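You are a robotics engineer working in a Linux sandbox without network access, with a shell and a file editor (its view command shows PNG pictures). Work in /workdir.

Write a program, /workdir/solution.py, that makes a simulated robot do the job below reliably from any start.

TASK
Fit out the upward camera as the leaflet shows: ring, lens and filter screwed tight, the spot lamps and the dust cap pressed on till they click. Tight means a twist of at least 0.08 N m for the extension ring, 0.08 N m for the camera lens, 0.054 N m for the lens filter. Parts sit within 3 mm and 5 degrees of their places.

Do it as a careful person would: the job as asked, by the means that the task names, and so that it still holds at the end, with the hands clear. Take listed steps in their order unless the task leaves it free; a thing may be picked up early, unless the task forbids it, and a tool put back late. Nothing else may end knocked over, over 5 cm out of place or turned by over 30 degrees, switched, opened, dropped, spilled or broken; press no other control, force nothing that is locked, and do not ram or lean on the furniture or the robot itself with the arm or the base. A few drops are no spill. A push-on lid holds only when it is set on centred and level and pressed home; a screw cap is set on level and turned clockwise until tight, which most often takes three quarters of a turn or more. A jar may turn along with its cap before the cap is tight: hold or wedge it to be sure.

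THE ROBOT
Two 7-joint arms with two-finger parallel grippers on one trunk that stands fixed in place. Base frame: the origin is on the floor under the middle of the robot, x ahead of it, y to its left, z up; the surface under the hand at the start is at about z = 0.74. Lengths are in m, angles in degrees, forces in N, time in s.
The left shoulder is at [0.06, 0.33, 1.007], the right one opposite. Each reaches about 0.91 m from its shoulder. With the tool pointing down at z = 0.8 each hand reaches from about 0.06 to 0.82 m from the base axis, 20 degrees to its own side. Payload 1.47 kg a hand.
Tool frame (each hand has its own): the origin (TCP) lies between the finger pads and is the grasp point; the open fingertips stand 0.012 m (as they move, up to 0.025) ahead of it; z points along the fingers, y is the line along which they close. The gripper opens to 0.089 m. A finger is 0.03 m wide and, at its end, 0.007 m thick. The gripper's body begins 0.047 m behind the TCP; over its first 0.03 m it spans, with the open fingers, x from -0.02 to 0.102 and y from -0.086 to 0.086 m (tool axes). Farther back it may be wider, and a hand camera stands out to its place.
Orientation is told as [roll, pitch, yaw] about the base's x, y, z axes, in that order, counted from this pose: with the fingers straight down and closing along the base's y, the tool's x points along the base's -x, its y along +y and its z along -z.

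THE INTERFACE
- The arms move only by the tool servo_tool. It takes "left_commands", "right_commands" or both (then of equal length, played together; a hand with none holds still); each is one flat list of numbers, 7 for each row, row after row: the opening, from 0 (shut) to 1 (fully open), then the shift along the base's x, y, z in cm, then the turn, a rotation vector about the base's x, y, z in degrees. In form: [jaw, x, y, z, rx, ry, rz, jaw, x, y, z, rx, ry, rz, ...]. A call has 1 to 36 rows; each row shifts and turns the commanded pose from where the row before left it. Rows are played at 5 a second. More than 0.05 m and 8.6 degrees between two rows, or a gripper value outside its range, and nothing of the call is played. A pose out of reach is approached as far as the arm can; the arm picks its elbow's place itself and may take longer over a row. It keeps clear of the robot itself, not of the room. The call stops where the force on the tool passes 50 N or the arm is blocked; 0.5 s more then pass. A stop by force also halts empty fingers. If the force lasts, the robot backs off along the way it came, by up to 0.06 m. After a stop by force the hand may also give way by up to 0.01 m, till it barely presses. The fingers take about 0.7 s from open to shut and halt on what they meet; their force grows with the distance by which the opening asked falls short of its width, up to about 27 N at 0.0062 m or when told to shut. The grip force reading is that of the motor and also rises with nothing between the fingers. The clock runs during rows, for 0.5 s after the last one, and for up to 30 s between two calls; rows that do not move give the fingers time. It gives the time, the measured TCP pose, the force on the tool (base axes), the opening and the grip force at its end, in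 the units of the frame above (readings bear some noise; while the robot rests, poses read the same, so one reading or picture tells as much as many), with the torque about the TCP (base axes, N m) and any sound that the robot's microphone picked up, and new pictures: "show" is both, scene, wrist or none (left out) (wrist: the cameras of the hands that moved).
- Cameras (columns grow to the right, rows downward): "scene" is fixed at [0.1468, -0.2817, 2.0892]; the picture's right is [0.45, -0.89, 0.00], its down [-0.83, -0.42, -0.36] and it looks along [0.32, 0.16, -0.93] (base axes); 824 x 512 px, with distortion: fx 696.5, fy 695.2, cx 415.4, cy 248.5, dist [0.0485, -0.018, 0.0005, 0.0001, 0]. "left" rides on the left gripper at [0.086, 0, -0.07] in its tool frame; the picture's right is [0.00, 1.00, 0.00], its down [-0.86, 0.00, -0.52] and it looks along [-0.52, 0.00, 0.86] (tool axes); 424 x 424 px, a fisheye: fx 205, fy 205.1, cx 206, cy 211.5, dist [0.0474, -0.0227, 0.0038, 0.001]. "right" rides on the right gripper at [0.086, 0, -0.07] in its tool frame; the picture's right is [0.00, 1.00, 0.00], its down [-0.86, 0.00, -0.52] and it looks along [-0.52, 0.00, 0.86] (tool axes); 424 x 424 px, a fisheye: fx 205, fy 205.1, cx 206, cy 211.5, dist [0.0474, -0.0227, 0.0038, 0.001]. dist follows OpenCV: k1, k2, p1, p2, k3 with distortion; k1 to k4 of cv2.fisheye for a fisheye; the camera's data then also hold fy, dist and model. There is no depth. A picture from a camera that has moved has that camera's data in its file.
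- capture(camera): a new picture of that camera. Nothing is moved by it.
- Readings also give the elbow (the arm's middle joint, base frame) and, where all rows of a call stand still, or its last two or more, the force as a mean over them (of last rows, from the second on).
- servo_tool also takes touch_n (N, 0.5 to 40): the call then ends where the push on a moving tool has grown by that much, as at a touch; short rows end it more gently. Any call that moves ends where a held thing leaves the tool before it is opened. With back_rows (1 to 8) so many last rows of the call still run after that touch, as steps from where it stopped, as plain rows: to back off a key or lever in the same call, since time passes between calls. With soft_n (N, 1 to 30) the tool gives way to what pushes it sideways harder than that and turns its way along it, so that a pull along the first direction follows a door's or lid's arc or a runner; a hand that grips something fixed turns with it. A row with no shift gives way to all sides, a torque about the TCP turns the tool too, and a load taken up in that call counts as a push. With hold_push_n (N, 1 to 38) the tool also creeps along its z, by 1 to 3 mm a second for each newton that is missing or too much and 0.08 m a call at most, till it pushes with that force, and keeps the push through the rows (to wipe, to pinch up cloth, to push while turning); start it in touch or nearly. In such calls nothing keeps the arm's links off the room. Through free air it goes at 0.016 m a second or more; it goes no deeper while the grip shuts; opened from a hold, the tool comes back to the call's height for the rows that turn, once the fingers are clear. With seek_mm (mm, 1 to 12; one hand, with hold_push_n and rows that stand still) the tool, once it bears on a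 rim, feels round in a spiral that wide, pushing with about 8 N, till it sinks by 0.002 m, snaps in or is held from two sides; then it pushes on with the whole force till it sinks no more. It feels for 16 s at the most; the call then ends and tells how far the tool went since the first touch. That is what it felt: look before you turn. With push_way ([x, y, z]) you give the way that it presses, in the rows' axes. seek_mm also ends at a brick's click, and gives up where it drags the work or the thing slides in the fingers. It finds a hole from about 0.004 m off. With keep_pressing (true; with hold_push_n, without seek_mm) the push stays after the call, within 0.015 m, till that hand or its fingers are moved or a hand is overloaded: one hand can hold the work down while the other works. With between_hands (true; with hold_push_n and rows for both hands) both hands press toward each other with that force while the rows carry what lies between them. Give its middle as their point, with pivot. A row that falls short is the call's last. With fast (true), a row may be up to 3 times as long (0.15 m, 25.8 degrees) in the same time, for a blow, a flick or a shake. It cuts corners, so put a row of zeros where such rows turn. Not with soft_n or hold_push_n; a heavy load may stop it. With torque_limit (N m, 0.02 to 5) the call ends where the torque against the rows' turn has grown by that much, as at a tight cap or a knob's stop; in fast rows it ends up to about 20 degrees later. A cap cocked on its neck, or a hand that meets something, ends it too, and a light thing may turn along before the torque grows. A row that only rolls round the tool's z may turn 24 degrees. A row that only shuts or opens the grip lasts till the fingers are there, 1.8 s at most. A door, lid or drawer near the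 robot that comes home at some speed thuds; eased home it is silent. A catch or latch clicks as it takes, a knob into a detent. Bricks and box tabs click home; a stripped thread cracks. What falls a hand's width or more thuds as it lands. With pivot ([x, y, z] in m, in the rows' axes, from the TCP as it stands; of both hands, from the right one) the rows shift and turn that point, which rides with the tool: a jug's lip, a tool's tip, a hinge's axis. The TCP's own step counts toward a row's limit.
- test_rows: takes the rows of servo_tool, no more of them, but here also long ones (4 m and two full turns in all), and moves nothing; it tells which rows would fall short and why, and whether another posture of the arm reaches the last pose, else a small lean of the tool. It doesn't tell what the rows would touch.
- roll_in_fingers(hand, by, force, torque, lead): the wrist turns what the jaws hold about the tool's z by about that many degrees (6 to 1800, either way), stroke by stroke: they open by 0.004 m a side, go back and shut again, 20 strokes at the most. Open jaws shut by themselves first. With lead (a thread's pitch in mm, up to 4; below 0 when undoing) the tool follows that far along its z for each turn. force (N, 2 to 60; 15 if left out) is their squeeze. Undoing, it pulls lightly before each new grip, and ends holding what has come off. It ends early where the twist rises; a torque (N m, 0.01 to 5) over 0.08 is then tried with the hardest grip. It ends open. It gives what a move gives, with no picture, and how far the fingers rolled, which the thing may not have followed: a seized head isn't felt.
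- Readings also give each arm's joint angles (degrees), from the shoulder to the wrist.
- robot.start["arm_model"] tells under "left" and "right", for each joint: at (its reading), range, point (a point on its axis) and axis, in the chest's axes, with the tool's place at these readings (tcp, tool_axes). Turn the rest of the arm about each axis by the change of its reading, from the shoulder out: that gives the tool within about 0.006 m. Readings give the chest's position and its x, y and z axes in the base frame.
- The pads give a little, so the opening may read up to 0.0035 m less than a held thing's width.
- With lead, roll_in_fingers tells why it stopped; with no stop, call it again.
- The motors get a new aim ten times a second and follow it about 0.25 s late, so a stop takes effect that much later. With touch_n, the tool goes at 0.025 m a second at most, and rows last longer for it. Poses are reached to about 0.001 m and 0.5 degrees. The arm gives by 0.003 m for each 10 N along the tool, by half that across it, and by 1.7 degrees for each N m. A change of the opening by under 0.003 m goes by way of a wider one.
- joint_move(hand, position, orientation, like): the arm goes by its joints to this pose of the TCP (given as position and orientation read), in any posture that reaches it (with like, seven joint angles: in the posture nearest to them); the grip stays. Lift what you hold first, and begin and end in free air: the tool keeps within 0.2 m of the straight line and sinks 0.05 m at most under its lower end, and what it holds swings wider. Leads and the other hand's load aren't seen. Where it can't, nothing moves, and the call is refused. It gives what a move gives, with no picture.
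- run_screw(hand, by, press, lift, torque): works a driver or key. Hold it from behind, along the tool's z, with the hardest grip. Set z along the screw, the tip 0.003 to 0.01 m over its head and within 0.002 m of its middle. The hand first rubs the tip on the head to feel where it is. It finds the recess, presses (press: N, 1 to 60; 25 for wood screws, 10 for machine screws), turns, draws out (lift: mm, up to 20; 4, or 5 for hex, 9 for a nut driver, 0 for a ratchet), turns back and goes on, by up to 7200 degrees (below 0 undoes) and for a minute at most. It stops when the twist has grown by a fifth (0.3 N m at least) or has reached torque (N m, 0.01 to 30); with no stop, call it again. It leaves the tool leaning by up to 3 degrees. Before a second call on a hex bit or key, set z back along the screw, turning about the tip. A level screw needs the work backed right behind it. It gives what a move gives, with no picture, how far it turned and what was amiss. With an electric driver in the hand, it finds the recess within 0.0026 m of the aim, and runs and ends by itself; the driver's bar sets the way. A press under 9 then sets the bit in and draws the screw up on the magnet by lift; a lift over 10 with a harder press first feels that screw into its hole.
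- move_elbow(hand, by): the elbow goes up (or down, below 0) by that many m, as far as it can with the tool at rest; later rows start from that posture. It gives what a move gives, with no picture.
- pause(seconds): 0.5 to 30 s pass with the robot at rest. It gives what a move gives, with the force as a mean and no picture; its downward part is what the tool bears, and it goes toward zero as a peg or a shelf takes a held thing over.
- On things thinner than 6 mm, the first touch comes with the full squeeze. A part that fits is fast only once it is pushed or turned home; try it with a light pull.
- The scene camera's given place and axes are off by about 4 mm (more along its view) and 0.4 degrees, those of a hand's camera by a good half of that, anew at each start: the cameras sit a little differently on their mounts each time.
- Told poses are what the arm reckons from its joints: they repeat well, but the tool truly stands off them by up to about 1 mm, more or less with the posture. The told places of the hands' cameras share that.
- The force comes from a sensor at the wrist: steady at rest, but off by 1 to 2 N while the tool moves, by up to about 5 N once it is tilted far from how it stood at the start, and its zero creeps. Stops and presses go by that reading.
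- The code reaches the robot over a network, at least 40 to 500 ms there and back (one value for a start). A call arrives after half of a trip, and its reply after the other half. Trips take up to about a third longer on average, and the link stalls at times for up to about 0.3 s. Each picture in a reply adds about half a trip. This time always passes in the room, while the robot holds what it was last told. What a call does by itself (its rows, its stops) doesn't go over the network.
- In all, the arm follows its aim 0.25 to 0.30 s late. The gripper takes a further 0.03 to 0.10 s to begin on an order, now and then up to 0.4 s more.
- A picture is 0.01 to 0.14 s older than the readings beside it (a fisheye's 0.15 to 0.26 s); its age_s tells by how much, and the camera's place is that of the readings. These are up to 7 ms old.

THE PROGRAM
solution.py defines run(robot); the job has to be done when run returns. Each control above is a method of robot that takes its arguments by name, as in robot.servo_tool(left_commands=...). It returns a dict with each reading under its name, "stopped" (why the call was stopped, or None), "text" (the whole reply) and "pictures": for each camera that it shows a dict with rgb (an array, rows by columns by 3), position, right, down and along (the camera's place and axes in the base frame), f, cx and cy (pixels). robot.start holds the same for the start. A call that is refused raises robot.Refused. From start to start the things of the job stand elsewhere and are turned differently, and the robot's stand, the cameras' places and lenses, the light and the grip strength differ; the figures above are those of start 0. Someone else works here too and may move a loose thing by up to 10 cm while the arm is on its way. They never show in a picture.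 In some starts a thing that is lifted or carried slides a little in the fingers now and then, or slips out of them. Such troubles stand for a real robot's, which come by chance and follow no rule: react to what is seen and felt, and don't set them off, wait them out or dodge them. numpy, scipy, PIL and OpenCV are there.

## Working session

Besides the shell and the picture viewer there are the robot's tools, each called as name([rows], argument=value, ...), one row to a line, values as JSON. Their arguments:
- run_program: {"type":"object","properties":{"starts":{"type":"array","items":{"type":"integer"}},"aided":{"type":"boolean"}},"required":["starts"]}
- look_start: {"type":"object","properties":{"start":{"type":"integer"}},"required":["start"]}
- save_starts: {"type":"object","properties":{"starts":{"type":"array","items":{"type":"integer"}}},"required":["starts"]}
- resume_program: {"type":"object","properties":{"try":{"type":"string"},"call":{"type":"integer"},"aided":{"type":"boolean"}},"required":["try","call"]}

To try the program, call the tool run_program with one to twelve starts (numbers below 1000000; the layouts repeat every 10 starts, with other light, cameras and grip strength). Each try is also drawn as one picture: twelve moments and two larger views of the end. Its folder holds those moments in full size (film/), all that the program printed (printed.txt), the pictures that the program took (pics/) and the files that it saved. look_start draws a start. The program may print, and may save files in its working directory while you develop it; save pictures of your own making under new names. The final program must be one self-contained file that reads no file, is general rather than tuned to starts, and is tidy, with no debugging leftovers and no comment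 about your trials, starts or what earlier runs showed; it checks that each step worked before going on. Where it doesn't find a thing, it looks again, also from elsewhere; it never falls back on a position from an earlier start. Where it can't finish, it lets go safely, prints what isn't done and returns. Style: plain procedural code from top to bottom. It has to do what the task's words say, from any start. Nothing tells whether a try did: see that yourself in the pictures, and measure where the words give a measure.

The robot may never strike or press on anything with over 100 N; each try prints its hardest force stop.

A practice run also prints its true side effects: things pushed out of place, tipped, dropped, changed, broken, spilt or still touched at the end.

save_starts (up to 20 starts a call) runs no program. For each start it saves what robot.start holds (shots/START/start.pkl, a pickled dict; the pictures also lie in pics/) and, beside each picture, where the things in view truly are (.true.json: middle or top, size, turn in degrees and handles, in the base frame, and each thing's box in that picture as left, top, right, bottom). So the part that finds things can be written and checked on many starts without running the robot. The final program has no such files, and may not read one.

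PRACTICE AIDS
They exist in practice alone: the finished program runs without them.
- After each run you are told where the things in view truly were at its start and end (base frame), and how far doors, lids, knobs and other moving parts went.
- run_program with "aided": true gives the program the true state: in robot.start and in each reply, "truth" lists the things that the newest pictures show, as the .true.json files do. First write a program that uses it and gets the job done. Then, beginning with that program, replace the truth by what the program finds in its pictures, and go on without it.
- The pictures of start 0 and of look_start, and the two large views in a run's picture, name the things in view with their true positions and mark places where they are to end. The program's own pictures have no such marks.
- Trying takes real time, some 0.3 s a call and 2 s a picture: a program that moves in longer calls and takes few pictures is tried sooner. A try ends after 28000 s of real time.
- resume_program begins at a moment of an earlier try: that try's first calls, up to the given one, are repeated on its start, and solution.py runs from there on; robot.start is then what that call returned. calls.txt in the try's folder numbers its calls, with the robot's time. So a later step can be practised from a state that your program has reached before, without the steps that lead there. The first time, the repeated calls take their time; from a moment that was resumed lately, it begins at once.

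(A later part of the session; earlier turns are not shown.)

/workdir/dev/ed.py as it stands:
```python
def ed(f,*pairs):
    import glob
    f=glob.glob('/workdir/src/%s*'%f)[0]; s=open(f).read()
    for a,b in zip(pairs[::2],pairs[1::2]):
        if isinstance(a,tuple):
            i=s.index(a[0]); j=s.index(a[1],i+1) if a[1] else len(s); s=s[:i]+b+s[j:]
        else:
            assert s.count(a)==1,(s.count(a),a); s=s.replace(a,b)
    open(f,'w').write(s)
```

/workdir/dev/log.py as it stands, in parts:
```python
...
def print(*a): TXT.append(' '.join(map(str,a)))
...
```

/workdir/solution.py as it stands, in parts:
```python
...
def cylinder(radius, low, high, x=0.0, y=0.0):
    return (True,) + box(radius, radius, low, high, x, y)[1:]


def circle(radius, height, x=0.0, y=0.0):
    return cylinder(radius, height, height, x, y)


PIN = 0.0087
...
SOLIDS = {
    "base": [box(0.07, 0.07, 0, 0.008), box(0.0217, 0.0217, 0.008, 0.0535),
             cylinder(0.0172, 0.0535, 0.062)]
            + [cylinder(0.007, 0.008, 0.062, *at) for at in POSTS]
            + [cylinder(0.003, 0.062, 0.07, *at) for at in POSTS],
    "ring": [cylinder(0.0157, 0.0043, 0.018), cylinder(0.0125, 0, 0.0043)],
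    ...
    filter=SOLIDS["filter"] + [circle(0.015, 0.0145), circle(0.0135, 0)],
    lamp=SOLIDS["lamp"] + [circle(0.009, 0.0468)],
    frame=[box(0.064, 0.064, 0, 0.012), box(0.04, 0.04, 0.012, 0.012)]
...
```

```bash
cd /workdir && cat src/50_planning.py src/60_steps.py
```

```text
# ---------------------------------------------------------------- choosing how to hold a part

# For each part, in the leaflet's order: its colour, its width in the grip, the least height of the
# fingertips over its foot, the height of its foot over the base's when home, how much higher it first
# enters its seat, and the most that it is pushed on with, in newtons.
PARTS = {
    "ring": {"colour": "brass", "width": 0.032, "low": 0.007, "home": 0.058, "entry": 0.004, "push": 2},
    "lens": {"colour": "black", "width": 0.036, "low": 0.022, "home": 0.072, "entry": 0.004, "push": 2},
    "filter": {"colour": "red", "width": 0.0355, "low": 0.0055, "home": 0.117, "entry": 0.003, "push": 2},
    "frame": {"colour": "blue", "width": 0.024, "low": 0.002, "home": 0.062, "entry": 0.009, "push": 6},
    "lamp": {"colour": "neutral", "width": 0.022, "low": 0.024, "home": 0.0655, "entry": 0.009, "push": 12},
    "cap": {"colour": "yellow", "width": 0.0437, "low": 0.0025, "home": 0.126, "entry": 0.006, "push": 24},
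}
SCREWED = ("ring", "lens", "filter")
GAP = 0.011
STROKE = 90
TIGHT = 0.2
PITCH = 0.0008
HOVER = 0.05


# The leans of the tool against a part's axis, best first: for a part that stands, lies or is upside down.
LEANS = [(0, 10, 20, 30, 40),
         (45, 55, 65, -35, -45, -55, 80, 90, 100, -80, -90, -100),
         (145, 155, -125, -115, 180, -160)]


def quarter_turns(part):
    """0 for a part that stands upright, 1 for one on its side and 2 for one that is upside down."""
    return round(tilt_of(part) / 90)


def grips(part):
    """Ways to hold a part: a penalty, the width between the fingers and the tool's pose in the part's frame.

    A tumbled part is held so that the fingers clear the table both when it lies and when it stands;
    as a last resort, a lying one is held by its ends.
    """
    kind, turns = part["kind"], quarter_turns(part)
    width, length = PARTS[kind]["width"], skin(SOLIDS[kind], 0.01)[:, 2].max()
    tips = []
    for lean in LEANS[turns]:
        sine, cosine = np.abs([np.sin(np.radians(lean)), np.cos(np.radians(lean))])
        ahead, height = min(0.03 * sine, 0.009) * cosine, PARTS[kind]["low"] + 0.015 * sine
        if turns:
            ahead = np.sign(lean) * min(width / 2 - 0.0025 - 0.015 * cosine, 0.005)
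            height = max(length / 2 - 0.01, 0.0025) + 0.015 * sine
        for x, y in [(-0.012, 0.052), (-0.012, -0.052)] if kind == "frame" else [(ahead, 0)]:
            tip = shift(x, y, length - height if turns == 2 else height) @ aim(0, lean)
            tips.append((abs(abs(lean) - LEANS[turns][0]) / 10, width, tip))
    if turns == 1:
        tips += [(10 + 500 * abs(aside), length, shift(aside, 0, length / 2) @ turn("x", roll) @ shift(z=0.007))
                 for roll in (90, -90) for aside in (0, 0.009, -0.009)]
    return [(penalty, span, tip @ shift(z=-fingertip(span))) for penalty, span, tip in tips]


def best_turn(job, poses, heights, stroke=0):
    """Of all turns of some poses that leave the part looking the same, the one that suits the hand best.

    The hand must be free at each of the heights over it, and through a clockwise stroke from it.
    """
    step = 90 if job["part"]["kind"] == "frame" else 15
    turned = np.array([[pose @ turn("z", angle) for angle in range(0, 360, step)] for pose in poses])
    tools = np.array([shift(z=height) for height in heights])[:, None, None] @ turned @ job["grip"]
    cost = rate(job["hand"], tools, job["width"] + GAP, 0.002).max(0) + 20 * np.abs(tools[0, ..., 2, 1])
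    cost = np.max([np.roll(cost, count, 1) for count in range(stroke // step + 1)], 0)
    return cost.min(), turned.reshape(-1, 4, 4)[cost.argmin()]


def plan(part, seats, mounting):
    """The best hand, grip and turns for taking a part to one of some seats; None if there is no way."""
    heights = np.linspace(0, 0.09, 7) if part["kind"] == "frame" else (0, 0.02, HOVER)
    stroke = STROKE if mounting and part["kind"] in SCREWED else 0
    best, least = None, np.inf
    for penalty, width, grip in grips(part):
        for hand in SIDE:
            job = {"part": part, "hand": hand, "width": width, "grip": grip, "hover": heights[-1], "mounting": mounting}
            taking, job["source"] = best_turn(job, [part["pose"]], (0, 0.02, HOVER))
            if penalty + taking < least:
                placing, job["seat"] = best_turn(job, seats, heights, stroke)
                job["cost"] = penalty + taking + placing
                if job["cost"] < least:
                    best, least = job, job["cost"]
    return best


def free_seats(kind):
    """The poses in which a part of this kind is still missing on the camera."""
    places = SOCKETS if kind == "lamp" else [(0, 0)]
    seats = [known("base")[0]["pose"] @ shift(x, y, PARTS[kind]["home"]) for x, y in places]
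    taken = [part["pose"] for part in known(kind, fixed=True)]
    return [seat for seat in seats if all(norm((seat - pose)[:3, 3]) > 0.02 for pose in taken)]


def plan_mounting(part):
    """A way to take a part straight to its seat; only a lamp can go there from lying."""
    if quarter_turns(part) > (part["kind"] == "lamp"):
        return None
    return plan(part, free_seats(part["kind"]), mounting=True)


def plan_setting_aside(part):
    """A way to put a part down on bare table: a quarter turn nearer to upright, or else easier to take."""
    places = GRID[::20, ::20].reshape(-1, 3)
    room = np.minimum(bare_room[::20, ::20].ravel(), room_at(places + LOW * UP, 0.09))
    handy = [0.52, 0.7 * known("base")[0]["pose"][1, 3], TABLE]
    ways = [[UP], [UP, (-1, 0, 0)], [(-1, 0, 0), (0, 1, 0), (0, -1, 0), (1, 0, 0), -UP]][quarter_turns(part)]
    for axis in ways[part["kind"] == "lamp" and quarter_turns(part) == 1:]:
        for place in places[np.argsort(norm(places - handy, axis=1) - 8 * room)[:6]]:
            job = plan(part, [resting(part["kind"], place, axis)["pose"]], mounting=False)
            if job:
                return job
    return None


def shut_in_by_frame():
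    """Loose parts that could hardly be taken once the frame is on."""
    base = known("base")[0]
    near = [part for part in known("lamp") + known("cap") if distance(base, middle_of(part)[None])[0] < 0.06]
    things.append({"kind": "frame", "pose": free_seats("frame")[0], "fixed": False})
    shut_in = [part for part in near if not plan_mounting(part)]
    things.pop()
    return shut_in


def next_job(kind):
    """What to do next for a part of this kind: mount it, or first move it or what is in its way."""
    loose = known(kind, fixed=False)
    to_move = shut_in_by_frame() if kind == "frame" else []
    if not to_move:
        jobs = [job for job in map(plan_mounting, loose) if job]
        if jobs:
            return min(jobs, key=lambda job: job["cost"])
        to_move = loose + [other for part in loose for other in things if other["kind"] in PARTS and not other["fixed"]
                           and 0 < distance(other, middle_of(part)[None])[0] < 0.06]
    return next(filter(None, map(plan_setting_aside, to_move)), None)


# ---------------------------------------------------------------- handling a part

def held_pose(job):
    return tool_pose(job["hand"]) @ job["part"]["hold"]


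def rise(robot, hand, height, **options):
    return servo(robot, hand, shift(z=height) @ targets[hand], **options)


def check_grip(job):
    if not -0.0045 < readings[job["hand"] + "_grip_width"] - job["width"] < 0.002:
        raise RuntimeError(f"the {job['part']['kind']} is not held as it should be")


def pick_up(robot, job):
    """Grips a part, checking on the way down that it is still there, and lifts it."""
    part, hand = job["part"], job["hand"]
    part["pose"] = job["source"]
    make_way(robot, hand)
    servo(robot, hand, width=job["width"] + GAP)
    travel(robot, hand, shift(z=HOVER) @ part["pose"] @ job["grip"])
    for height in (0.03, 0):
        if fit(part, [look(robot, hand)], ON_TABLE) < 0.45:
            raise RuntimeError(f"the {part['kind']} is not where it was seen")
        glide(robot, hand, shift(z=height) @ part["pose"] @ job["grip"], pace=0.005, touch_n=6)
    glide(robot, hand, width=0)
    check_grip(job)
    job["source"], part["hold"] = part["pose"], inv(job["grip"])
    forget(part)
    glide(robot, hand, shift(z=HOVER) @ targets[hand], pace=0.005, touch_n=12)
    check_grip(job)


def measure_hold(job, view):
    """Finds how the part sits in the fingers: as it was gripped, unless the view shows that it has slid."""
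    part = job["part"]
    pads = view["tool"] @ shift(z=0.015)
    kept, slid = (dict(part, pose=held_pose(job)) for _ in range(2))
    as_kept = fit(kept, [view], [0.0003, 0.0001, 0.0003, 0.05, 0.3, 0.1], pads)
    as_slid = fit(slid, [view], [0.002, 0.0002, 0.003, 0.1, 4, 0.2], pads, reach=16)
    if max(as_kept, as_slid) < 0.4:
        raise RuntimeError(f"the {part['kind']} has shifted too far in the fingers")
    part["pose"] = (slid if as_slid > as_kept + 0.12 or part["kind"] == "frame" else kept)["pose"]
    part["hold"] = inv(view["tool"]) @ part["pose"]


def measure_seat(job, view):
    """Corrects the seat, and all that is mounted, to where this hand sees it from here."""
    host = (known("frame", fixed=True) or known("base"))[0]
    before = host["pose"]
    things.append(job["part"])
    agreement = fit(host, [view], [0.0008, 0.0008, 0.0005, 0.03, 0.03, 0.3])
    things.pop()
    change, host["pose"] = host["pose"] @ inv(before), before
    if agreement > 0.4:
        job["seat"] = change @ job["seat"]
        for thing in things:
            if thing["fixed"]:
                thing["pose"] = change @ thing["pose"]


def line_up(robot, job, height):
    """Measures the held part and its seat in one view and brings the part to a height over the seat."""
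    view = look(robot, job["hand"])
    check_grip(job)
    measure_hold(job, view)
    if job["mounting"]:
        measure_seat(job, view)
    glide(robot, job["hand"], shift(z=height) @ job["seat"] @ inv(job["part"]["hold"]), pace=0.004, touch_n=6)


def height_over_seat(job):
    return held_pose(job)[2, 3] - job["seat"][2, 3]


def press_down(robot, job):
    """Lowers the held part till it clicks or bears its full push; tells whether it clicked."""
    hand, push = job["hand"], PARTS[job["part"]["kind"]]["push"]
    unloaded = readings[hand + "_ft_force"][2]
    reply = rise(robot, hand, -height_over_seat(job), pace=0.001, touch_n=5)
    for _ in range(20):
        if "snap" in reply["text"]:
            return True
        check_grip(job)
        if readings[hand + "_ft_force"][2] - unloaded > push or height_over_seat(job) < -0.004:
            break
        reply = rise(robot, hand, -0.002, pace=0.001)
    return False


def feel_for_socket(robot, job):
    """Feels round for the hole with a pin that has missed it; tells whether it clicked in."""
    rise(robot, job["hand"], 0.003, pace=0.002)
    return "snap" in servo(robot, job["hand"], hold_push_n=12, seek_mm=8, push_way=[0, 0, -1])["text"]


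def twist_on(job):
    """The torque about the seat's axis with which the part resists being screwed on."""
    hand = job["hand"]
    arm = tool_pose(hand)[:3, 3] - job["seat"][:3, 3]
    return readings[hand + "_torque"][2] + np.cross(arm, readings[hand + "_ft_force"])[2]


def turn_part(robot, job, start, angle, **options):
    """Turns the hand about the seat's axis to an angle clockwise from start, following the thread."""
    axis = shift(*(start @ job["part"]["hold"])[:3, 3])
    goal = shift(z=-PITCH * angle / 360 - 0.002 * (angle > 0)) @ axis @ turn("z", -angle) @ inv(axis) @ start
    reply = servo(robot, job["hand"], goal, pivot=(axis - targets[job["hand"]])[:3, 3].tolist(), **options)
    return reply, Rotation.from_matrix((start @ inv(tool_pose(job["hand"])))[:3, :3]).as_rotvec(degrees=True)[2]


def screw_tight(robot, job):
    """Turns the part clockwise, stroke by stroke, till it comes up hard against its shoulder."""
    hand, kind = job["hand"], job["part"]["kind"]
    start, turned = shift(z=(tool_pose(hand) - targets[hand])[2, 3]) @ targets[hand], 0
    proud = max(height_over_seat(job), 0.002)
    for _ in range(18):
        slack = twist_on(job)
        reply, angle = turn_part(robot, job, start, STROKE, torque_limit=0.15)
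        if reply["stopped"]:
            for goal in angle + np.arange(2, 24, 2):
                check_grip(job)
                _, angle = turn_part(robot, job, start, goal)
                if twist_on(job) - slack > TIGHT:
                    if turned + angle < 270:
                        raise RuntimeError(f"the {kind} jams before it is home")
                    return
        turned += angle
        start = shift(z=max(proud - PITCH * turned / 360, 0)) @ job["seat"] @ job["grip"]
        job["part"]["hold"] = inv(job["grip"])
        glide(robot, hand, width=job["width"] + GAP)
        turn_part(robot, job, start, 0)
        glide(robot, hand, width=0)
        check_grip(job)
    raise RuntimeError(f"the {kind} does not come tight")


def set_on(robot, job):
    """Lines the held part up and lowers it onto its seat; tells whether it went on as it should."""
    kind = job["part"]["kind"]
    for height in (0.012, 0.004):
        line_up(robot, job, PARTS[kind]["entry"] + height)
    if not job["mounting"]:
        rise(robot, job["hand"], -height_over_seat(job) - 0.003, pace=0.001, touch_n=2.5)
        return True
    clicked = press_down(robot, job)
    if kind == "lamp" and not clicked:
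        clicked = feel_for_socket(robot, job) or press_down(robot, job)
    return clicked if kind in ("lamp", "cap") else height_over_seat(job) < 0.0055


def let_go(robot, job):
    servo(robot, job["hand"], width=job["width"] + GAP)
    job["part"].pop("hold", None)
    rise(robot, job["hand"], job["hover"], pace=0.01)


def part_on_seat(robot, job):
    """The part as the hand's camera sees it on its seat; None if its edges or its colour are not there."""
    part, view = dict(job["part"], pose=job["seat"]), look(robot, job["hand"])
    agreement = fit(part, [view], [0.001, 0.001, 0.002, 1, 1, 1])
    return part if agreement > 0.42 and (quarter_turns(part) or colour_share(part, view) > 0.15) else None


def carry_out(robot, job):
    """Takes a part to its seat, makes it fast there as its kind needs, and checks that it stays."""
    part, hand, kind = job["part"], job["hand"], job["part"]["kind"]
    pick_up(robot, job)
    travel(robot, hand, shift(z=job["hover"]) @ job["seat"] @ job["grip"], part)
    if not set_on(robot, job):
        glide(robot, hand, shift(z=0.03) @ targets[hand], pace=0.002, touch_n=8)
        if not set_on(robot, job):
            raise RuntimeError(f"the {kind} does not go onto its seat")
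    if job["mounting"] and kind in SCREWED:
        screw_tight(robot, job)
    let_go(robot, job)
    if not part_on_seat(robot, job):
        raise RuntimeError(f"the {kind} did not stay where it was put")
    things.append(dict(part, pose=job["seat"], fixed=job["mounting"]))


def back_out(robot, job):
    """After a mishap, puts what is still held back where it came from and lifts the hand clear."""
    hand = job["hand"]
    if "hold" in job["part"] and readings[hand + "_grip_width"] > 0.005:
        try:
            glide(robot, hand, shift(z=job["hover"]) @ targets[hand], pace=0.005, touch_n=8)
            check_grip(job)
            travel(robot, hand, shift(z=0.03) @ job["source"] @ inv(job["part"]["hold"]), job["part"])
            rise(robot, hand, -0.035, pace=0.002, touch_n=3)
        except (RuntimeError, robot.Refused) as trouble:
            print(f"The {job['part']['kind']} could not be put back: {trouble}")
    let_go(robot, job)


def recover(robot, job, wary):
    """After a mishap, frees the hand and finds out where things are now."""
    was_taken = "hold" in job["part"]
    back_out(robot, job)
    left_on_seat = was_taken and part_on_seat(robot, job)
    if left_on_seat:
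        things.append(left_on_seat)
    else:
        forget(job["part"])
        survey(robot, wary or was_taken)


def mount(robot, kind):
    """Mounts all parts of one kind, trying again after a mishap."""
    mishaps = 0
    for _ in range(2 * number_of(kind) + 9):
        job = next_job(kind)
        if not job:
            survey(robot, wary=True)
            job = next_job(kind)
        if not job:
            raise RuntimeError(f"no loose {kind} can be {'gripped' if known(kind, fixed=False) else 'found'}")
        try:
            carry_out(robot, job)
        except (RuntimeError, robot.Refused) as trouble:
            print(f"The {kind} needs another attempt: {trouble}")
            recover(robot, job, wary=mishaps > 0)
            mishaps += 1
        if not free_seats(kind):
            return
    raise RuntimeError(f"the {kind} could not be mounted")


def run(robot):
    try:
        wake(robot)
        find_base(robot)
        survey(robot)
        for kind in PARTS:
            mount(robot, kind)
    except (RuntimeError, robot.Refused) as trouble:
        missing = [kind for kind in PARTS if len(known(kind, fixed=True)) < number_of(kind)]
        print(f"Not done: {', '.join(missing)} ({trouble})")
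    for hand in SIDE:
        try:
            park(robot, hand)
        except (RuntimeError, robot.Refused) as trouble:
            print(f"The {hand} hand stays where it is: {trouble}")
```

```bash
cd /workdir && python - <<'E'
exec(open('dev/ed.py').read())
ed('00','lamp=SOLIDS["lamp"] + [circle(0.009, 0.0468)],','lamp=[cylinder(0.0105, PIN, 0.046), cylinder(0.004, 0, PIN), circle(0.009, 0.0468)],')
E
awk 'length>120' src/*.py; cat src/*.py > solution.py; wc -l solution.py; grep -n "print(" solution.py; python -m pyflakes solution.py 2>&1 | head; python -c "import solution"; cp solution.py final_v2.py; rm -rf src_v2; cp -r src src_v2; diff final_v1.py solution.py | wc -l
python - <<'E'
import ast,re
s=open('/workdir/solution.py').read()
t=ast.parse(s)
names=[n.name for n in t.body if isinstance(n,ast.FunctionDef)]+[x.id for n in t.body if isinstance(n,ast.Assign) for tt in n.targets for x in ast.walk(tt) if isinstance(x,ast.Name)]
for n in names:
    if len(re.findall(r'\b'+n+r'\b',s))<2: print('unused',n)
E
```

```text
1289 solution.py
1238:            print(f"The {job['part']['kind']} could not be put back: {trouble}")
1267:            print(f"The {kind} needs another attempt: {trouble}")
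1284:        print(f"Not done: {', '.join(missing)} ({trouble})")
1289:            print(f"The {hand} hand stays where it is: {trouble}")
python3.13: No module named pyflakes
104
unused run
```

run_program(starts=[110,111,112,113,114,115,116,117,118,119])

```text
start 110: the program ran to its end; ended at 923 s after 517 calls; force stops 0; side effects: none; picture: runs/033_start110/film.png
truly, at the start (base frame, m): lamp frame middle [0.462, -0.18, 0.746], turned -20.0 degrees; extension ring middle [0.742, -0.029, 0.749], turned -43.0 degrees; camera lens middle [0.689, 0.286, 0.764], turned 95.0 degrees; lens filter middle [0.6, -0.071, 0.747], turned -26.0 degrees; spot lamp middle [0.707, 0.101, 0.763], turned -127.0 degrees; spot lamp middle [0.609, -0.128, 0.763], turned -30.0 degrees; spot lamp middle [0.608, -0.267, 0.763], turned 162.0 degrees; spot lamp middle [0.885, -0.24, 0.763], turned -51.0 degrees; dust cap middle [0.436, 0.166, 0.746], turned 111.0 degrees; lamp holder middle [0.73, -0.2, 0.748], turned -90.0 degrees
truly, at the end (base frame, m): lamp frame middle [0.59, 0.04, 0.808], turned 0.0 degrees; extension ring middle [0.59, 0.04, 0.807], turned 1.0 degrees; camera lens middle [0.59, 0.04, 0.836], turned 110.0 degrees; spot lamp middle [0.642, 0.04, 0.829], turned -127.0 degrees; spot lamp middle [0.538, 0.04, 0.829], turned -31.0 degrees; spot lamp middle [0.59, 0.092, 0.829], turned -123.0 degrees; spot lamp middle [0.59, -0.012, 0.829], turned 9.0 degrees; dust cap middle [0.59, 0.04, 0.873], turned 111.0 degrees

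start 111: the program ran to its end; ended at 1010 s after 499 calls; force stops 0; side effects: none; picture: runs/033_start111/film.png
truly, at the start (base frame, m): lamp frame middle [0.705, 0.318, 0.746], turned 9.0 degrees; extension ring middle [0.711, -0.209, 0.749], turned 107.0 degrees; camera lens middle [0.635, -0.242, 0.764], turned 127.0 degrees; lens filter middle [0.566, 0.009, 0.747], turned 143.0 degrees; spot lamp middle [0.693, -0.105, 0.763], turned -86.0 degrees; spot lamp middle [0.713, 0.13, 0.763], turned -51.0 degrees; spot lamp middle [0.68, 0.191, 0.763], turned 77.0 degrees; spot lamp middle [0.561, 0.112, 0.763], turned 54.0 degrees; dust cap middle [0.726, -0.39, 0.746], turned -1.0 degrees; leaflet middle [0.416, -0.018, 0.873], turned 88.0 degrees; black antistatic tote middle [0.39, -0.42, 0.767], turned 87.0 degrees; lamp holder middle [0.57, 0.25, 0.748], turned 90.0 degrees
truly, at the end (base frame, m): lamp frame middle [0.71, 0.011, 0.808], turned 0.0 degrees; extension ring middle [0.71, 0.01, 0.807], turned 168.0 degrees; camera lens middle [0.71, 0.01, 0.836], turned -173.0 degrees; lens filter middle [0.71, 0.01, 0.865], turned 139.0 degrees; spot lamp middle [0.71, -0.041, 0.829], turned -40.0 degrees; spot lamp middle [0.762, 0.011, 0.829], turned -21.0 degrees; spot lamp middle [0.71, 0.063, 0.829], turned 7.0 degrees; spot lamp middle [0.658, 0.011, 0.829], turned 24.0 degrees; dust cap middle [0.71, 0.01, 0.873], turned 29.0 degrees; black antistatic tote middle [0.39, -0.42, 0.767], turned 87.0 degrees; price list book middle [0.39, 0.43, 0.748], turned 94.0 degrees

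start 112: the program ran to its end; ended at 895 s after 517 calls; force stops 0; side effects: none; picture: runs/033_start112/film.png
truly, at the start (base frame, m): lamp frame middle [0.616, -0.308, 0.746], turned -178.0 degrees; extension ring middle [0.679, 0.122, 0.749], turned 92.0 degrees; camera lens middle [0.673, 0.264, 0.764], turned 58.0 degrees; lens filter middle [0.62, 0.132, 0.747], turned -74.0 degrees; spot lamp middle [0.749, 0.067, 0.763], turned 153.0 degrees; spot lamp middle [0.714, -0.271, 0.763], turned -116.0 degrees; spot lamp middle [0.669, -0.118, 0.763], turned -92.0 degrees; spot lamp middle [0.807, -0.031, 0.763], turned -147.0 degrees; dust cap middle [0.753, 0.138, 0.746], turned -49.0 degrees
truly, at the end (base frame, m): lamp frame middle [0.64, -0.01, 0.808], turned 180.0 degrees; extension ring middle [0.64, -0.01, 0.807], turned 122.0 degrees; camera lens middle [0.64, -0.01, 0.836], turned 73.0 degrees; spot lamp middle [0.692, -0.01, 0.829], turned 154.0 degrees; spot lamp middle [0.588, -0.01, 0.829], turned -101.0 degrees; spot lamp middle [0.64, 0.042, 0.829], turned -78.0 degrees; spot lamp middle [0.64, -0.062, 0.829], turned -72.0 degrees; dust cap middle [0.64, -0.01, 0.873], turned -65.0 degrees

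start 113: the program ran to its end; ended at 2067 s after 1098 calls; force stops 0; side effects: none; picture: runs/033_start113/film.png
truly, at the start (base frame, m): lamp frame middle [0.48, -0.533, 0.746], turned -7.0 degrees; extension ring middle [0.449, -0.404, 0.749], turned -88.0 degrees; camera lens middle [0.55, -0.088, 0.764], turned -67.0 degrees; lens filter middle [0.694, -0.358, 0.747], turned 56.0 degrees; spot lamp middle [0.583, -0.678, 0.763], turned 119.0 degrees; spot lamp middle [0.696, -0.665, 0.751], turned -86.0 degrees; spot lamp middle [0.65, -0.519, 0.751], turned -75.0 degrees; spot lamp middle [0.665, -0.728, 0.763], turned -107.0 degrees; dust cap middle [0.687, -0.048, 0.746], turned 109.0 degrees
truly, at the end (base frame, m): lamp frame middle [0.59, -0.36, 0.808], turned 0.0 degrees; extension ring middle [0.59, -0.36, 0.807], turned -29.0 degrees; camera lens middle [0.59, -0.36, 0.836], turned -52.0 degrees; lens filter middle [0.59, -0.36, 0.865], turned 101.0 degrees; spot lamp middle [0.642, -0.36, 0.829], turned 150.0 degrees; spot lamp middle [0.589, -0.389, 0.802], turned -90.0 degrees; spot lamp middle [0.59, -0.308, 0.829], turned -43.0 degrees; spot lamp middle [0.538, -0.36, 0.829], turned -77.0 degrees; dust cap middle [0.687, -0.048, 0.746], turned 109.0 degrees
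The lamp needs another attempt: the right arm was stopped: stopped (right hand): the held thing left the tool; the commanded pose is now the measured one
The lamp needs another attempt: the lamp does not go onto its seat
The lamp could not be put back: there is no clear way for the right arm
Not done: lamp, cap (no loose lamp can be found)

start 114: the program ran to its end; ended at 1027 s after 561 calls; force stops 0; side effects: none; picture: runs/033_start114/film.png
truly, at the start (base frame, m): lamp frame middle [0.539, -0.153, 0.746], turned -102.0 degrees; extension ring middle [0.637, 0.336, 0.749], turned 177.0 degrees; camera lens middle [0.62, 0.267, 0.764], turned -138.0 degrees; lens filter middle [0.757, 0.268, 0.747], turned 36.0 degrees; spot lamp middle [0.753, 0.084, 0.763], turned 41.0 degrees; spot lamp middle [0.715, 0.187, 0.763], turned 76.0 degrees; spot lamp middle [0.724, -0.2, 0.763], turned -95.0 degrees; spot lamp middle [0.713, -0.02, 0.763], turned 35.0 degrees; dust cap middle [0.543, 0.19, 0.746], turned -126.0 degrees
truly, at the end (base frame, m): lamp frame middle [0.64, 0.09, 0.808], turned -90.0 degrees; extension ring middle [0.64, 0.09, 0.807], turned -156.0 degrees; camera lens middle [0.64, 0.09, 0.836], turned -108.0 degrees; spot lamp middle [0.64, 0.142, 0.829], turned -64.0 degrees; spot lamp middle [0.692, 0.09, 0.829], turned 46.0 degrees; spot lamp middle [0.588, 0.09, 0.829], turned -95.0 degrees; spot lamp middle [0.64, 0.038, 0.829], turned -10.0 degrees; dust cap middle [0.64, 0.09, 0.873], turned -51.0 degrees
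The ring needs another attempt: the ring is not where it was seen

start 115: the program ran to its end; ended at 1086 s after 594 calls; force stops 0; side effects: none; picture: runs/033_start115/film.png
truly, at the start (base frame, m): lamp frame middle [0.511, -0.122, 0.746], turned 175.0 degrees; extension ring middle [0.719, 0.168, 0.749], turned 71.0 degrees; camera lens middle [0.642, 0.181, 0.764], turned 113.0 degrees; lens filter middle [0.519, 0.162, 0.747], turned 153.0 degrees; spot lamp middle [0.541, 0.027, 0.771], turned 154.0 degrees; spot lamp middle [0.753, -0.018, 0.763], turned 105.0 degrees; spot lamp middle [0.635, -0.212, 0.751], turned -84.0 degrees; spot lamp middle [0.656, -0.282, 0.763], turned 53.0 degrees; dust cap middle [0.388, 0.166, 0.746], turned 168.0 degrees; lamp holder middle [0.682, -0.144, 0.748], turned -84.0 degrees
truly, at the end (base frame, m): lamp frame middle [0.59, 0.04, 0.808], turned -180.0 degrees; extension ring middle [0.59, 0.04, 0.807], turned 101.0 degrees; camera lens middle [0.59, 0.04, 0.836], turned 143.0 degrees; lens filter middle [0.59, 0.04, 0.865], turned -159.0 degrees; spot lamp middle [0.642, 0.04, 0.829], turned -149.0 degrees; spot lamp middle [0.59, 0.092, 0.829], turned 166.0 degrees; spot lamp middle [0.59, -0.012, 0.829], turned -68.0 degrees; spot lamp middle [0.538, 0.04, 0.829], turned 68.0 degrees; dust cap middle [0.59, 0.04, 0.873], turned -175.0 degrees
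The cap needs another attempt: the cap is not where it was seen

start 116: the program ran to its end; ended at 1382 s after 759 calls; force stops 0; side effects: none; picture: runs/033_start116/film.png
truly, at the start (base frame, m): lamp frame middle [0.486, -0.167, 0.746], turned 63.0 degrees; extension ring middle [0.598, 0.342, 0.749], turned -15.0 degrees; camera lens middle [0.67, 0.308, 0.764], turned 7.0 degrees; lens filter middle [0.712, 0.218, 0.747], turned -122.0 degrees; spot lamp middle [0.757, -0.159, 0.751], turned -106.0 degrees; spot lamp middle [0.724, -0.047, 0.763], turned 62.0 degrees; spot lamp middle [0.629, -0.326, 0.763], turned -143.0 degrees; spot lamp middle [0.7, 0.088, 0.763], turned -127.0 degrees; dust cap middle [0.565, 0.164, 0.746], turned 159.0 degrees; lamp holder middle [0.701, -0.167, 0.748], turned -92.0 degrees
truly, at the end (base frame, m): lamp frame middle [0.59, 0.04, 0.808], turned 0.0 degrees; extension ring middle [0.59, 0.04, 0.807], turned 0.0 degrees; camera lens middle [0.59, 0.04, 0.836], turned 24.0 degrees; spot lamp middle [0.59, -0.012, 0.829], turned -6.0 degrees; spot lamp middle [0.59, 0.092, 0.829], turned 104.0 degrees; spot lamp middle [0.538, 0.04, 0.829], turned -128.0 degrees; spot lamp middle [0.642, 0.04, 0.829], turned -127.0 degrees; dust cap middle [0.59, 0.04, 0.873], turned 146.0 degrees
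The lens needs another attempt: the lens has shifted too far in the fingers
The frame needs another attempt: the left arm was stopped: stopped (left hand): the held thing left the tool; the commanded pose is now the measured one
The cap needs another attempt: the cap is not where it was seen

start 117: the program ran to its end; ended at 883 s after 517 calls; force stops 0; side effects: none; picture: runs/033_start117/film.png
truly, at the start (base frame, m): lamp frame middle [0.504, -0.218, 0.746], turned 2.0 degrees; extension ring middle [0.657, 0.181, 0.749], turned -65.0 degrees; camera lens middle [0.6, 0.256, 0.764], turned -18.0 degrees; lens filter middle [0.728, 0.028, 0.747], turned -118.0 degrees; spot lamp middle [0.492, 0.12, 0.763], turned -47.0 degrees; spot lamp middle [0.676, -0.319, 0.763], turned 178.0 degrees; spot lamp middle [0.661, -0.089, 0.763], turned -124.0 degrees; spot lamp middle [0.649, -0.189, 0.763], turned -100.0 degrees; dust cap middle [0.441, 0.056, 0.746], turned 98.0 degrees; lamp holder middle [0.73, -0.2, 0.748], turned -90.0 degrees
truly, at the end (base frame, m): lamp frame middle [0.59, 0.04, 0.808], turned 90.0 degrees; extension ring middle [0.59, 0.04, 0.807], turned -35.0 degrees; camera lens middle [0.59, 0.04, 0.836], turned 11.0 degrees; lens filter middle [0.59, 0.04, 0.865], turned -73.0 degrees; spot lamp middle [0.642, 0.04, 0.829], turned -47.0 degrees; spot lamp middle [0.59, -0.012, 0.829], turned -108.0 degrees; spot lamp middle [0.538, 0.04, 0.829], turned -124.0 degrees; spot lamp middle [0.59, 0.092, 0.829], turned -41.0 degrees; dust cap middle [0.59, 0.04, 0.873], turned 98.0 degrees

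start 118: the program ran to its end; ended at 924 s after 523 calls; force stops 0; side effects: none; picture: runs/033_start118/film.png
truly, at the start (base frame, m): lamp frame middle [0.538, -0.253, 0.746], turned -74.0 degrees; extension ring middle [0.68, 0.13, 0.749], turned 88.0 degrees; camera lens middle [0.641, 0.201, 0.764], turned 170.0 degrees; lens filter middle [0.721, 0.061, 0.747], turned 176.0 degrees; spot lamp middle [0.732, 0.177, 0.763], turned 144.0 degrees; spot lamp middle [0.581, -0.088, 0.763], turned -14.0 degrees; spot lamp middle [0.662, -0.129, 0.763], turned 157.0 degrees; spot lamp middle [0.516, -0.092, 0.763], turned -114.0 degrees; dust cap middle [0.529, 0.227, 0.746], turned 43.0 degrees; lamp holder middle [0.73, -0.2, 0.748], turned -90.0 degrees
truly, at the end (base frame, m): lamp frame middle [0.59, 0.04, 0.808], turned -90.0 degrees; extension ring middle [0.59, 0.04, 0.807], turned 89.0 degrees; camera lens middle [0.59, 0.04, 0.836], turned -160.0 degrees; spot lamp middle [0.59, -0.012, 0.829], turned 114.0 degrees; spot lamp middle [0.642, 0.04, 0.829], turned 16.0 degrees; spot lamp middle [0.59, 0.092, 0.829], turned -143.0 degrees; spot lamp middle [0.538, 0.04, 0.829], turned -84.0 degrees; dust cap middle [0.59, 0.04, 0.873], turned 28.0 degrees

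start 119: the program ran to its end; ended at 984 s after 545 calls; force stops 0; side effects: none; picture: runs/033_start119/film.png
truly, at the start (base frame, m): lamp frame middle [0.403, -0.221, 0.746], turned 95.0 degrees; extension ring middle [0.648, 0.277, 0.749], turned -149.0 degrees; camera lens middle [0.668, 0.058, 0.764], turned 133.0 degrees; lens filter middle [0.742, 0.125, 0.747], turned -178.0 degrees; spot lamp middle [0.686, -0.161, 0.763], turned 87.0 degrees; spot lamp middle [0.761, -0.437, 0.763], turned -24.0 degrees; spot lamp middle [0.638, -0.271, 0.763], turned -54.0 degrees; spot lamp middle [0.664, -0.053, 0.763], turned 36.0 degrees; dust cap middle [0.547, 0.171, 0.746], turned 54.0 degrees; lamp holder middle [0.73, -0.3, 0.748], turned -90.0 degrees
truly, at the end (base frame, m): lamp frame middle [0.59, -0.06, 0.808], turned 90.0 degrees; extension ring middle [0.59, -0.06, 0.807], turned -134.0 degrees; camera lens middle [0.59, -0.06, 0.836], turned 178.0 degrees; spot lamp middle [0.538, -0.06, 0.829], turned 87.0 degrees; spot lamp middle [0.59, -0.112, 0.829], turned 66.0 degrees; spot lamp middle [0.59, -0.008, 0.829], turned 21.0 degrees; spot lamp middle [0.642, -0.06, 0.829], turned 81.0 degrees; dust cap middle [0.59, -0.06, 0.873], turned 39.0 degrees
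```

```bash
cd /workdir && ls runs/033_start113 runs/033_start113/film && ls runs/033_start113/pics | wc -l && head -c 1500 runs/033_start113/calls.txt; cat dev/sh.py; cat dev/log.py; cat dev/st.py
```

```text
runs/033_start113:
calls.txt
film
film.png
pics
printed.txt
solution.py

runs/033_start113/film:
00_0s.png
01_48s.png
02_119s.png
03_189s.png
04_335s.png
05_516s.png
06_708s.png
07_920s.png
08_1133s.png
09_1393s.png
10_1718s.png
11_2067s.png
422
1 1.3 s servo_tool
2 2.5 s servo_tool
3 5.1 s joint_move
4 7.5 s joint_move
5 8.5 s servo_tool
6 10.8 s joint_move
7 13.1 s joint_move
8 14.3 s pause
9 14.6 s capture
10 16.6 s joint_move
11 17.9 s pause
12 18.1 s capture
13 20.1 s joint_move
14 21.4 s pause
15 21.6 s capture
16 24.4 s joint_move
17 25.6 s pause
18 25.8 s capture
19 27.6 s joint_move
20 29.9 s joint_move
21 30.8 s servo_tool
22 33.4 s joint_move
23 35.2 s joint_move
24 36.4 s pause
25 36.6 s capture
26 39.3 s joint_move
27 40.5 s pause
28 40.8 s capture
29 43.4 s joint_move
30 44.6 s pause
31 44.8 s capture
32 47.6 s joint_move
33 48.8 s pause
34 49.0 s capture
35 78.2 s servo_tool
36 80.2 s joint_move
37 81.8 s joint_move
38 83.1 s pause
39 83.3 s capture
40 85.3 s joint_move
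41 87.1 s joint_move
42 88.8 s joint_move
43 90.1 s pause
44 90.3 s capture
45 94.3 s joint_move
46 96.7 s joint_move
47 98.0 s joint_move
48 99.2 s pause
49 99.4 s capture
50 103.6 s joint_move
51 106.0 s joint_move
52 107.3 s joint_move
53 108.5 s pause
54 108.7 s capture
55 111.1 s joint_move
56 112.9 s joint_move
57 114.0 s joint_move
58 115.2 s pause
59 115.5 s capture
60 118.1 s joint_move
61 119.2 s joint_move
62 120.5 s pause
63 120.7 s capture
64 124.4 s joint_move
65 126.7 s joint_move
66 127.7 s servo_tool
67 130.4 s joint_move
68 132.2 s joint_move
69 133.8 s joint_move
70 135.1 s pause
71 135.3 s capture
72 138.1 s joint_move
73 139.3 s pause
74 139.6 s capture
75 142.2 s joint_move
76 144.1 s joint_move
77 145.3 s pause
78exec(open('dev/off.py').read())
# usage: sh.py size cols run:i,j,k ...
ims=[]
for a in sys.argv[3:]:
    run,ids=a.split(':'); load_log(run)
    for i in ids.split(','):
        e,vs=restore(int(i)); im=crop(vs[0],dict(e['thing'],pose=e['pose']),int(sys.argv[1])); cv2.putText(im,run[-7:]+'#'+i,(3,14),0,.5,(255,0,255),1); ims.append(im)
tile(ims,int(sys.argv[2]))

# ---- development logging
import pickle, time, copy, traceback
np.set_printoptions(precision=4,suppress=True,linewidth=170)
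LOG=[]; VIEWS=[]
def _th(): return [dict(t) for t in things]
def look(robot, hand):
    settle(robot, hand)
    r=robot.capture(camera=hand); v=make_view(hand, r["pictures"][hand]); v['id']=len(VIEWS)
    p=dict(r['pictures'][hand]); p['rgb']=cv2.imencode('.png',p['rgb'])[1]
    VIEWS.append((hand,{k:x for k,x in readings.items() if k not in('pictures','text','truth')},p,r.get('truth')))
    return v
_fit=fit; _find=find_things; QUIET=[0]
def fit(thing,views,*a,**k):
    if QUIET[0]: return _fit(thing,views,*a,**k)
    e=dict(what='fit',thing=dict(thing),others=[dict(t) for t in things if t is not thing],views=[v['id'] for v in views],mounts=dict(mounts),a=a,k=k); p0=thing['pose']
    q=_fit(thing,views,*a,**k); e['q']=q; e['pose']=thing['pose']; LOG.append(e)
    print('  fit#%d t%.0f %s %s q%.2f d'%(len(LOG)-1,readings['t'],views[0]['hand'][0],thing['kind'],q),np.round((thing['pose']-p0)[:3,3]*1000,1),np.round(Rotation.from_matrix((thing['pose']@inv(p0))[:3,:3]).as_rotvec(degrees=True),1))
    return q
def find_things(views,*a):
    LOG.append(dict(what='find',things=_th(),views=[v['id'] for v in views],mounts=dict(mounts))); QUIET[0]=1
    try: r=_find(views,*a)
    finally: QUIET[0]=0
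    print('  find#%d t%.0f n%d'%(len(LOG)-1,readings['t'],len(views)),' '.join('%s%s(%.3f,%.3f)%.1f'%(t['kind'],'~' if t['pose'][2,2]<.3 else '',*middle_of(t)[:2],t.get('score',0)) for t in things if not t['fixed'] and t['kind'] not in('stand',)))
    return r
_locate=locate
def locate(guess,views):
    kind,place=guess['kind'],middle_of(guess)
    LOG.append(dict(what='insp',things=_th(),views=[v['id'] for v in views],mounts=dict(mounts),kind=kind,place=place,guess=dict(guess))); QUIET[0]=1
    try: r=_locate(guess,views)
    finally: QUIET[0]=0
    LOG[-1]['result']=r and dict(r)
    print('TROUBLE insp#%d'%(len(LOG)-1),kind,np.round(place,3),len(views),r and 'tilt %.0f q%.2f'%(tilt_of(r),r['score']))
    return r
_co=carry_out
def carry_out(robot,job):
    print('' if job['mounting'] else 'TROUBLE aside',job['part']['kind'], job['hand'], round(np.degrees(np.arctan2(job['grip'][0,2],-job['grip'][2,2]))), round(job['width'],3), np.round(job['seat'][:3,2]), readings['t']); return _co(robot,job)
_pd=press_down
def press_down(robot,job):
    r=_pd(robot,job); print('  press',r,np.round((held_pose(job)-job['seat'])[:3,3]*1000,1),readings[job['hand']+'_ft_force']); return r
_so=set_on
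def set_on(robot,job):
    r=_so(robot,job)
    if not r: print('TROUBLE set_on failed',job['part']['kind'],readings['t'])
    return r
_st=screw_tight
def screw_tight(robot,job):
    _st(robot,job); print('  tight',job['part']['kind'],'%.3f'%twist_on(job))
_cs=part_on_seat
def part_on_seat(robot,job):
    r=_cs(robot,job); print('  on_seat',bool(r)); return r
_run=run; _print=print; TXT=[]
def print(*a): TXT.append(' '.join(map(str,a)))
def run(robot):
    t0=time.process_time()
    try: _run(robot)
    except Exception: print(traceback.format_exc())
    pickle.dump((LOG,VIEWS),open('log.pkl','wb')); print('END t',readings['t'],'cpu %.0f'%(time.process_time()-t0)); open('log.txt','w').write('\n'.join(TXT)+'\n')
    _print('\n'.join(l[:160] for l in TXT if l.startswith(('TROUBLE','Traceback','END','Not done','The '))))
exec(open('dev/off.py').read())
import collections
S=collections.defaultdict(list)
for run in sorted(glob.glob('runs/'+sys.argv[1])):
    load_log(run[5:])
    for i,e in enumerate(LOG):
        if e['what']!='fit': continue
        k=e['thing']['kind']; sl=e['a'][0]
        if len(e['a'])>1:
            T=e['a'][1]; d=T[:3,:3].T@(e['pose']-e['thing']['pose'])[:3,3]*1000; r=T[:3,:3].T@Rotation.from_matrix((e['pose']@inv(e['thing']['pose']))[:3,:3]).as_rotvec(degrees=True)
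            S[k,'kept' if sl[0]<.001 else 'slid'].append((e['q'],*d,r[1],run[-2:],i))
        else: S[k,{0.0015:'table',0.0008:'seat',0.001:'after'}.get(sl[0],'cal') if len(e['views'])==1 else 'cal'].append((e['q'],*(e['pose']-e['thing']['pose'])[:3,3]*1000,0,run[-2:],i))
np.set_printoptions(precision=2)
for k in sorted(S):
    a=np.array([x[:5] for x in S[k]]); print(k,len(a),'q',np.percentile(a[:,0],[0,10,50]),'mean',a[:,1:].mean(0),'sd',a[:,1:].std(0),'max',np.abs(a[:,1:]).max(0),S[k][a[:,0].argmin()][5:],S[k][norm(a[:,1:4],axis=1).argmax()][5:])
```

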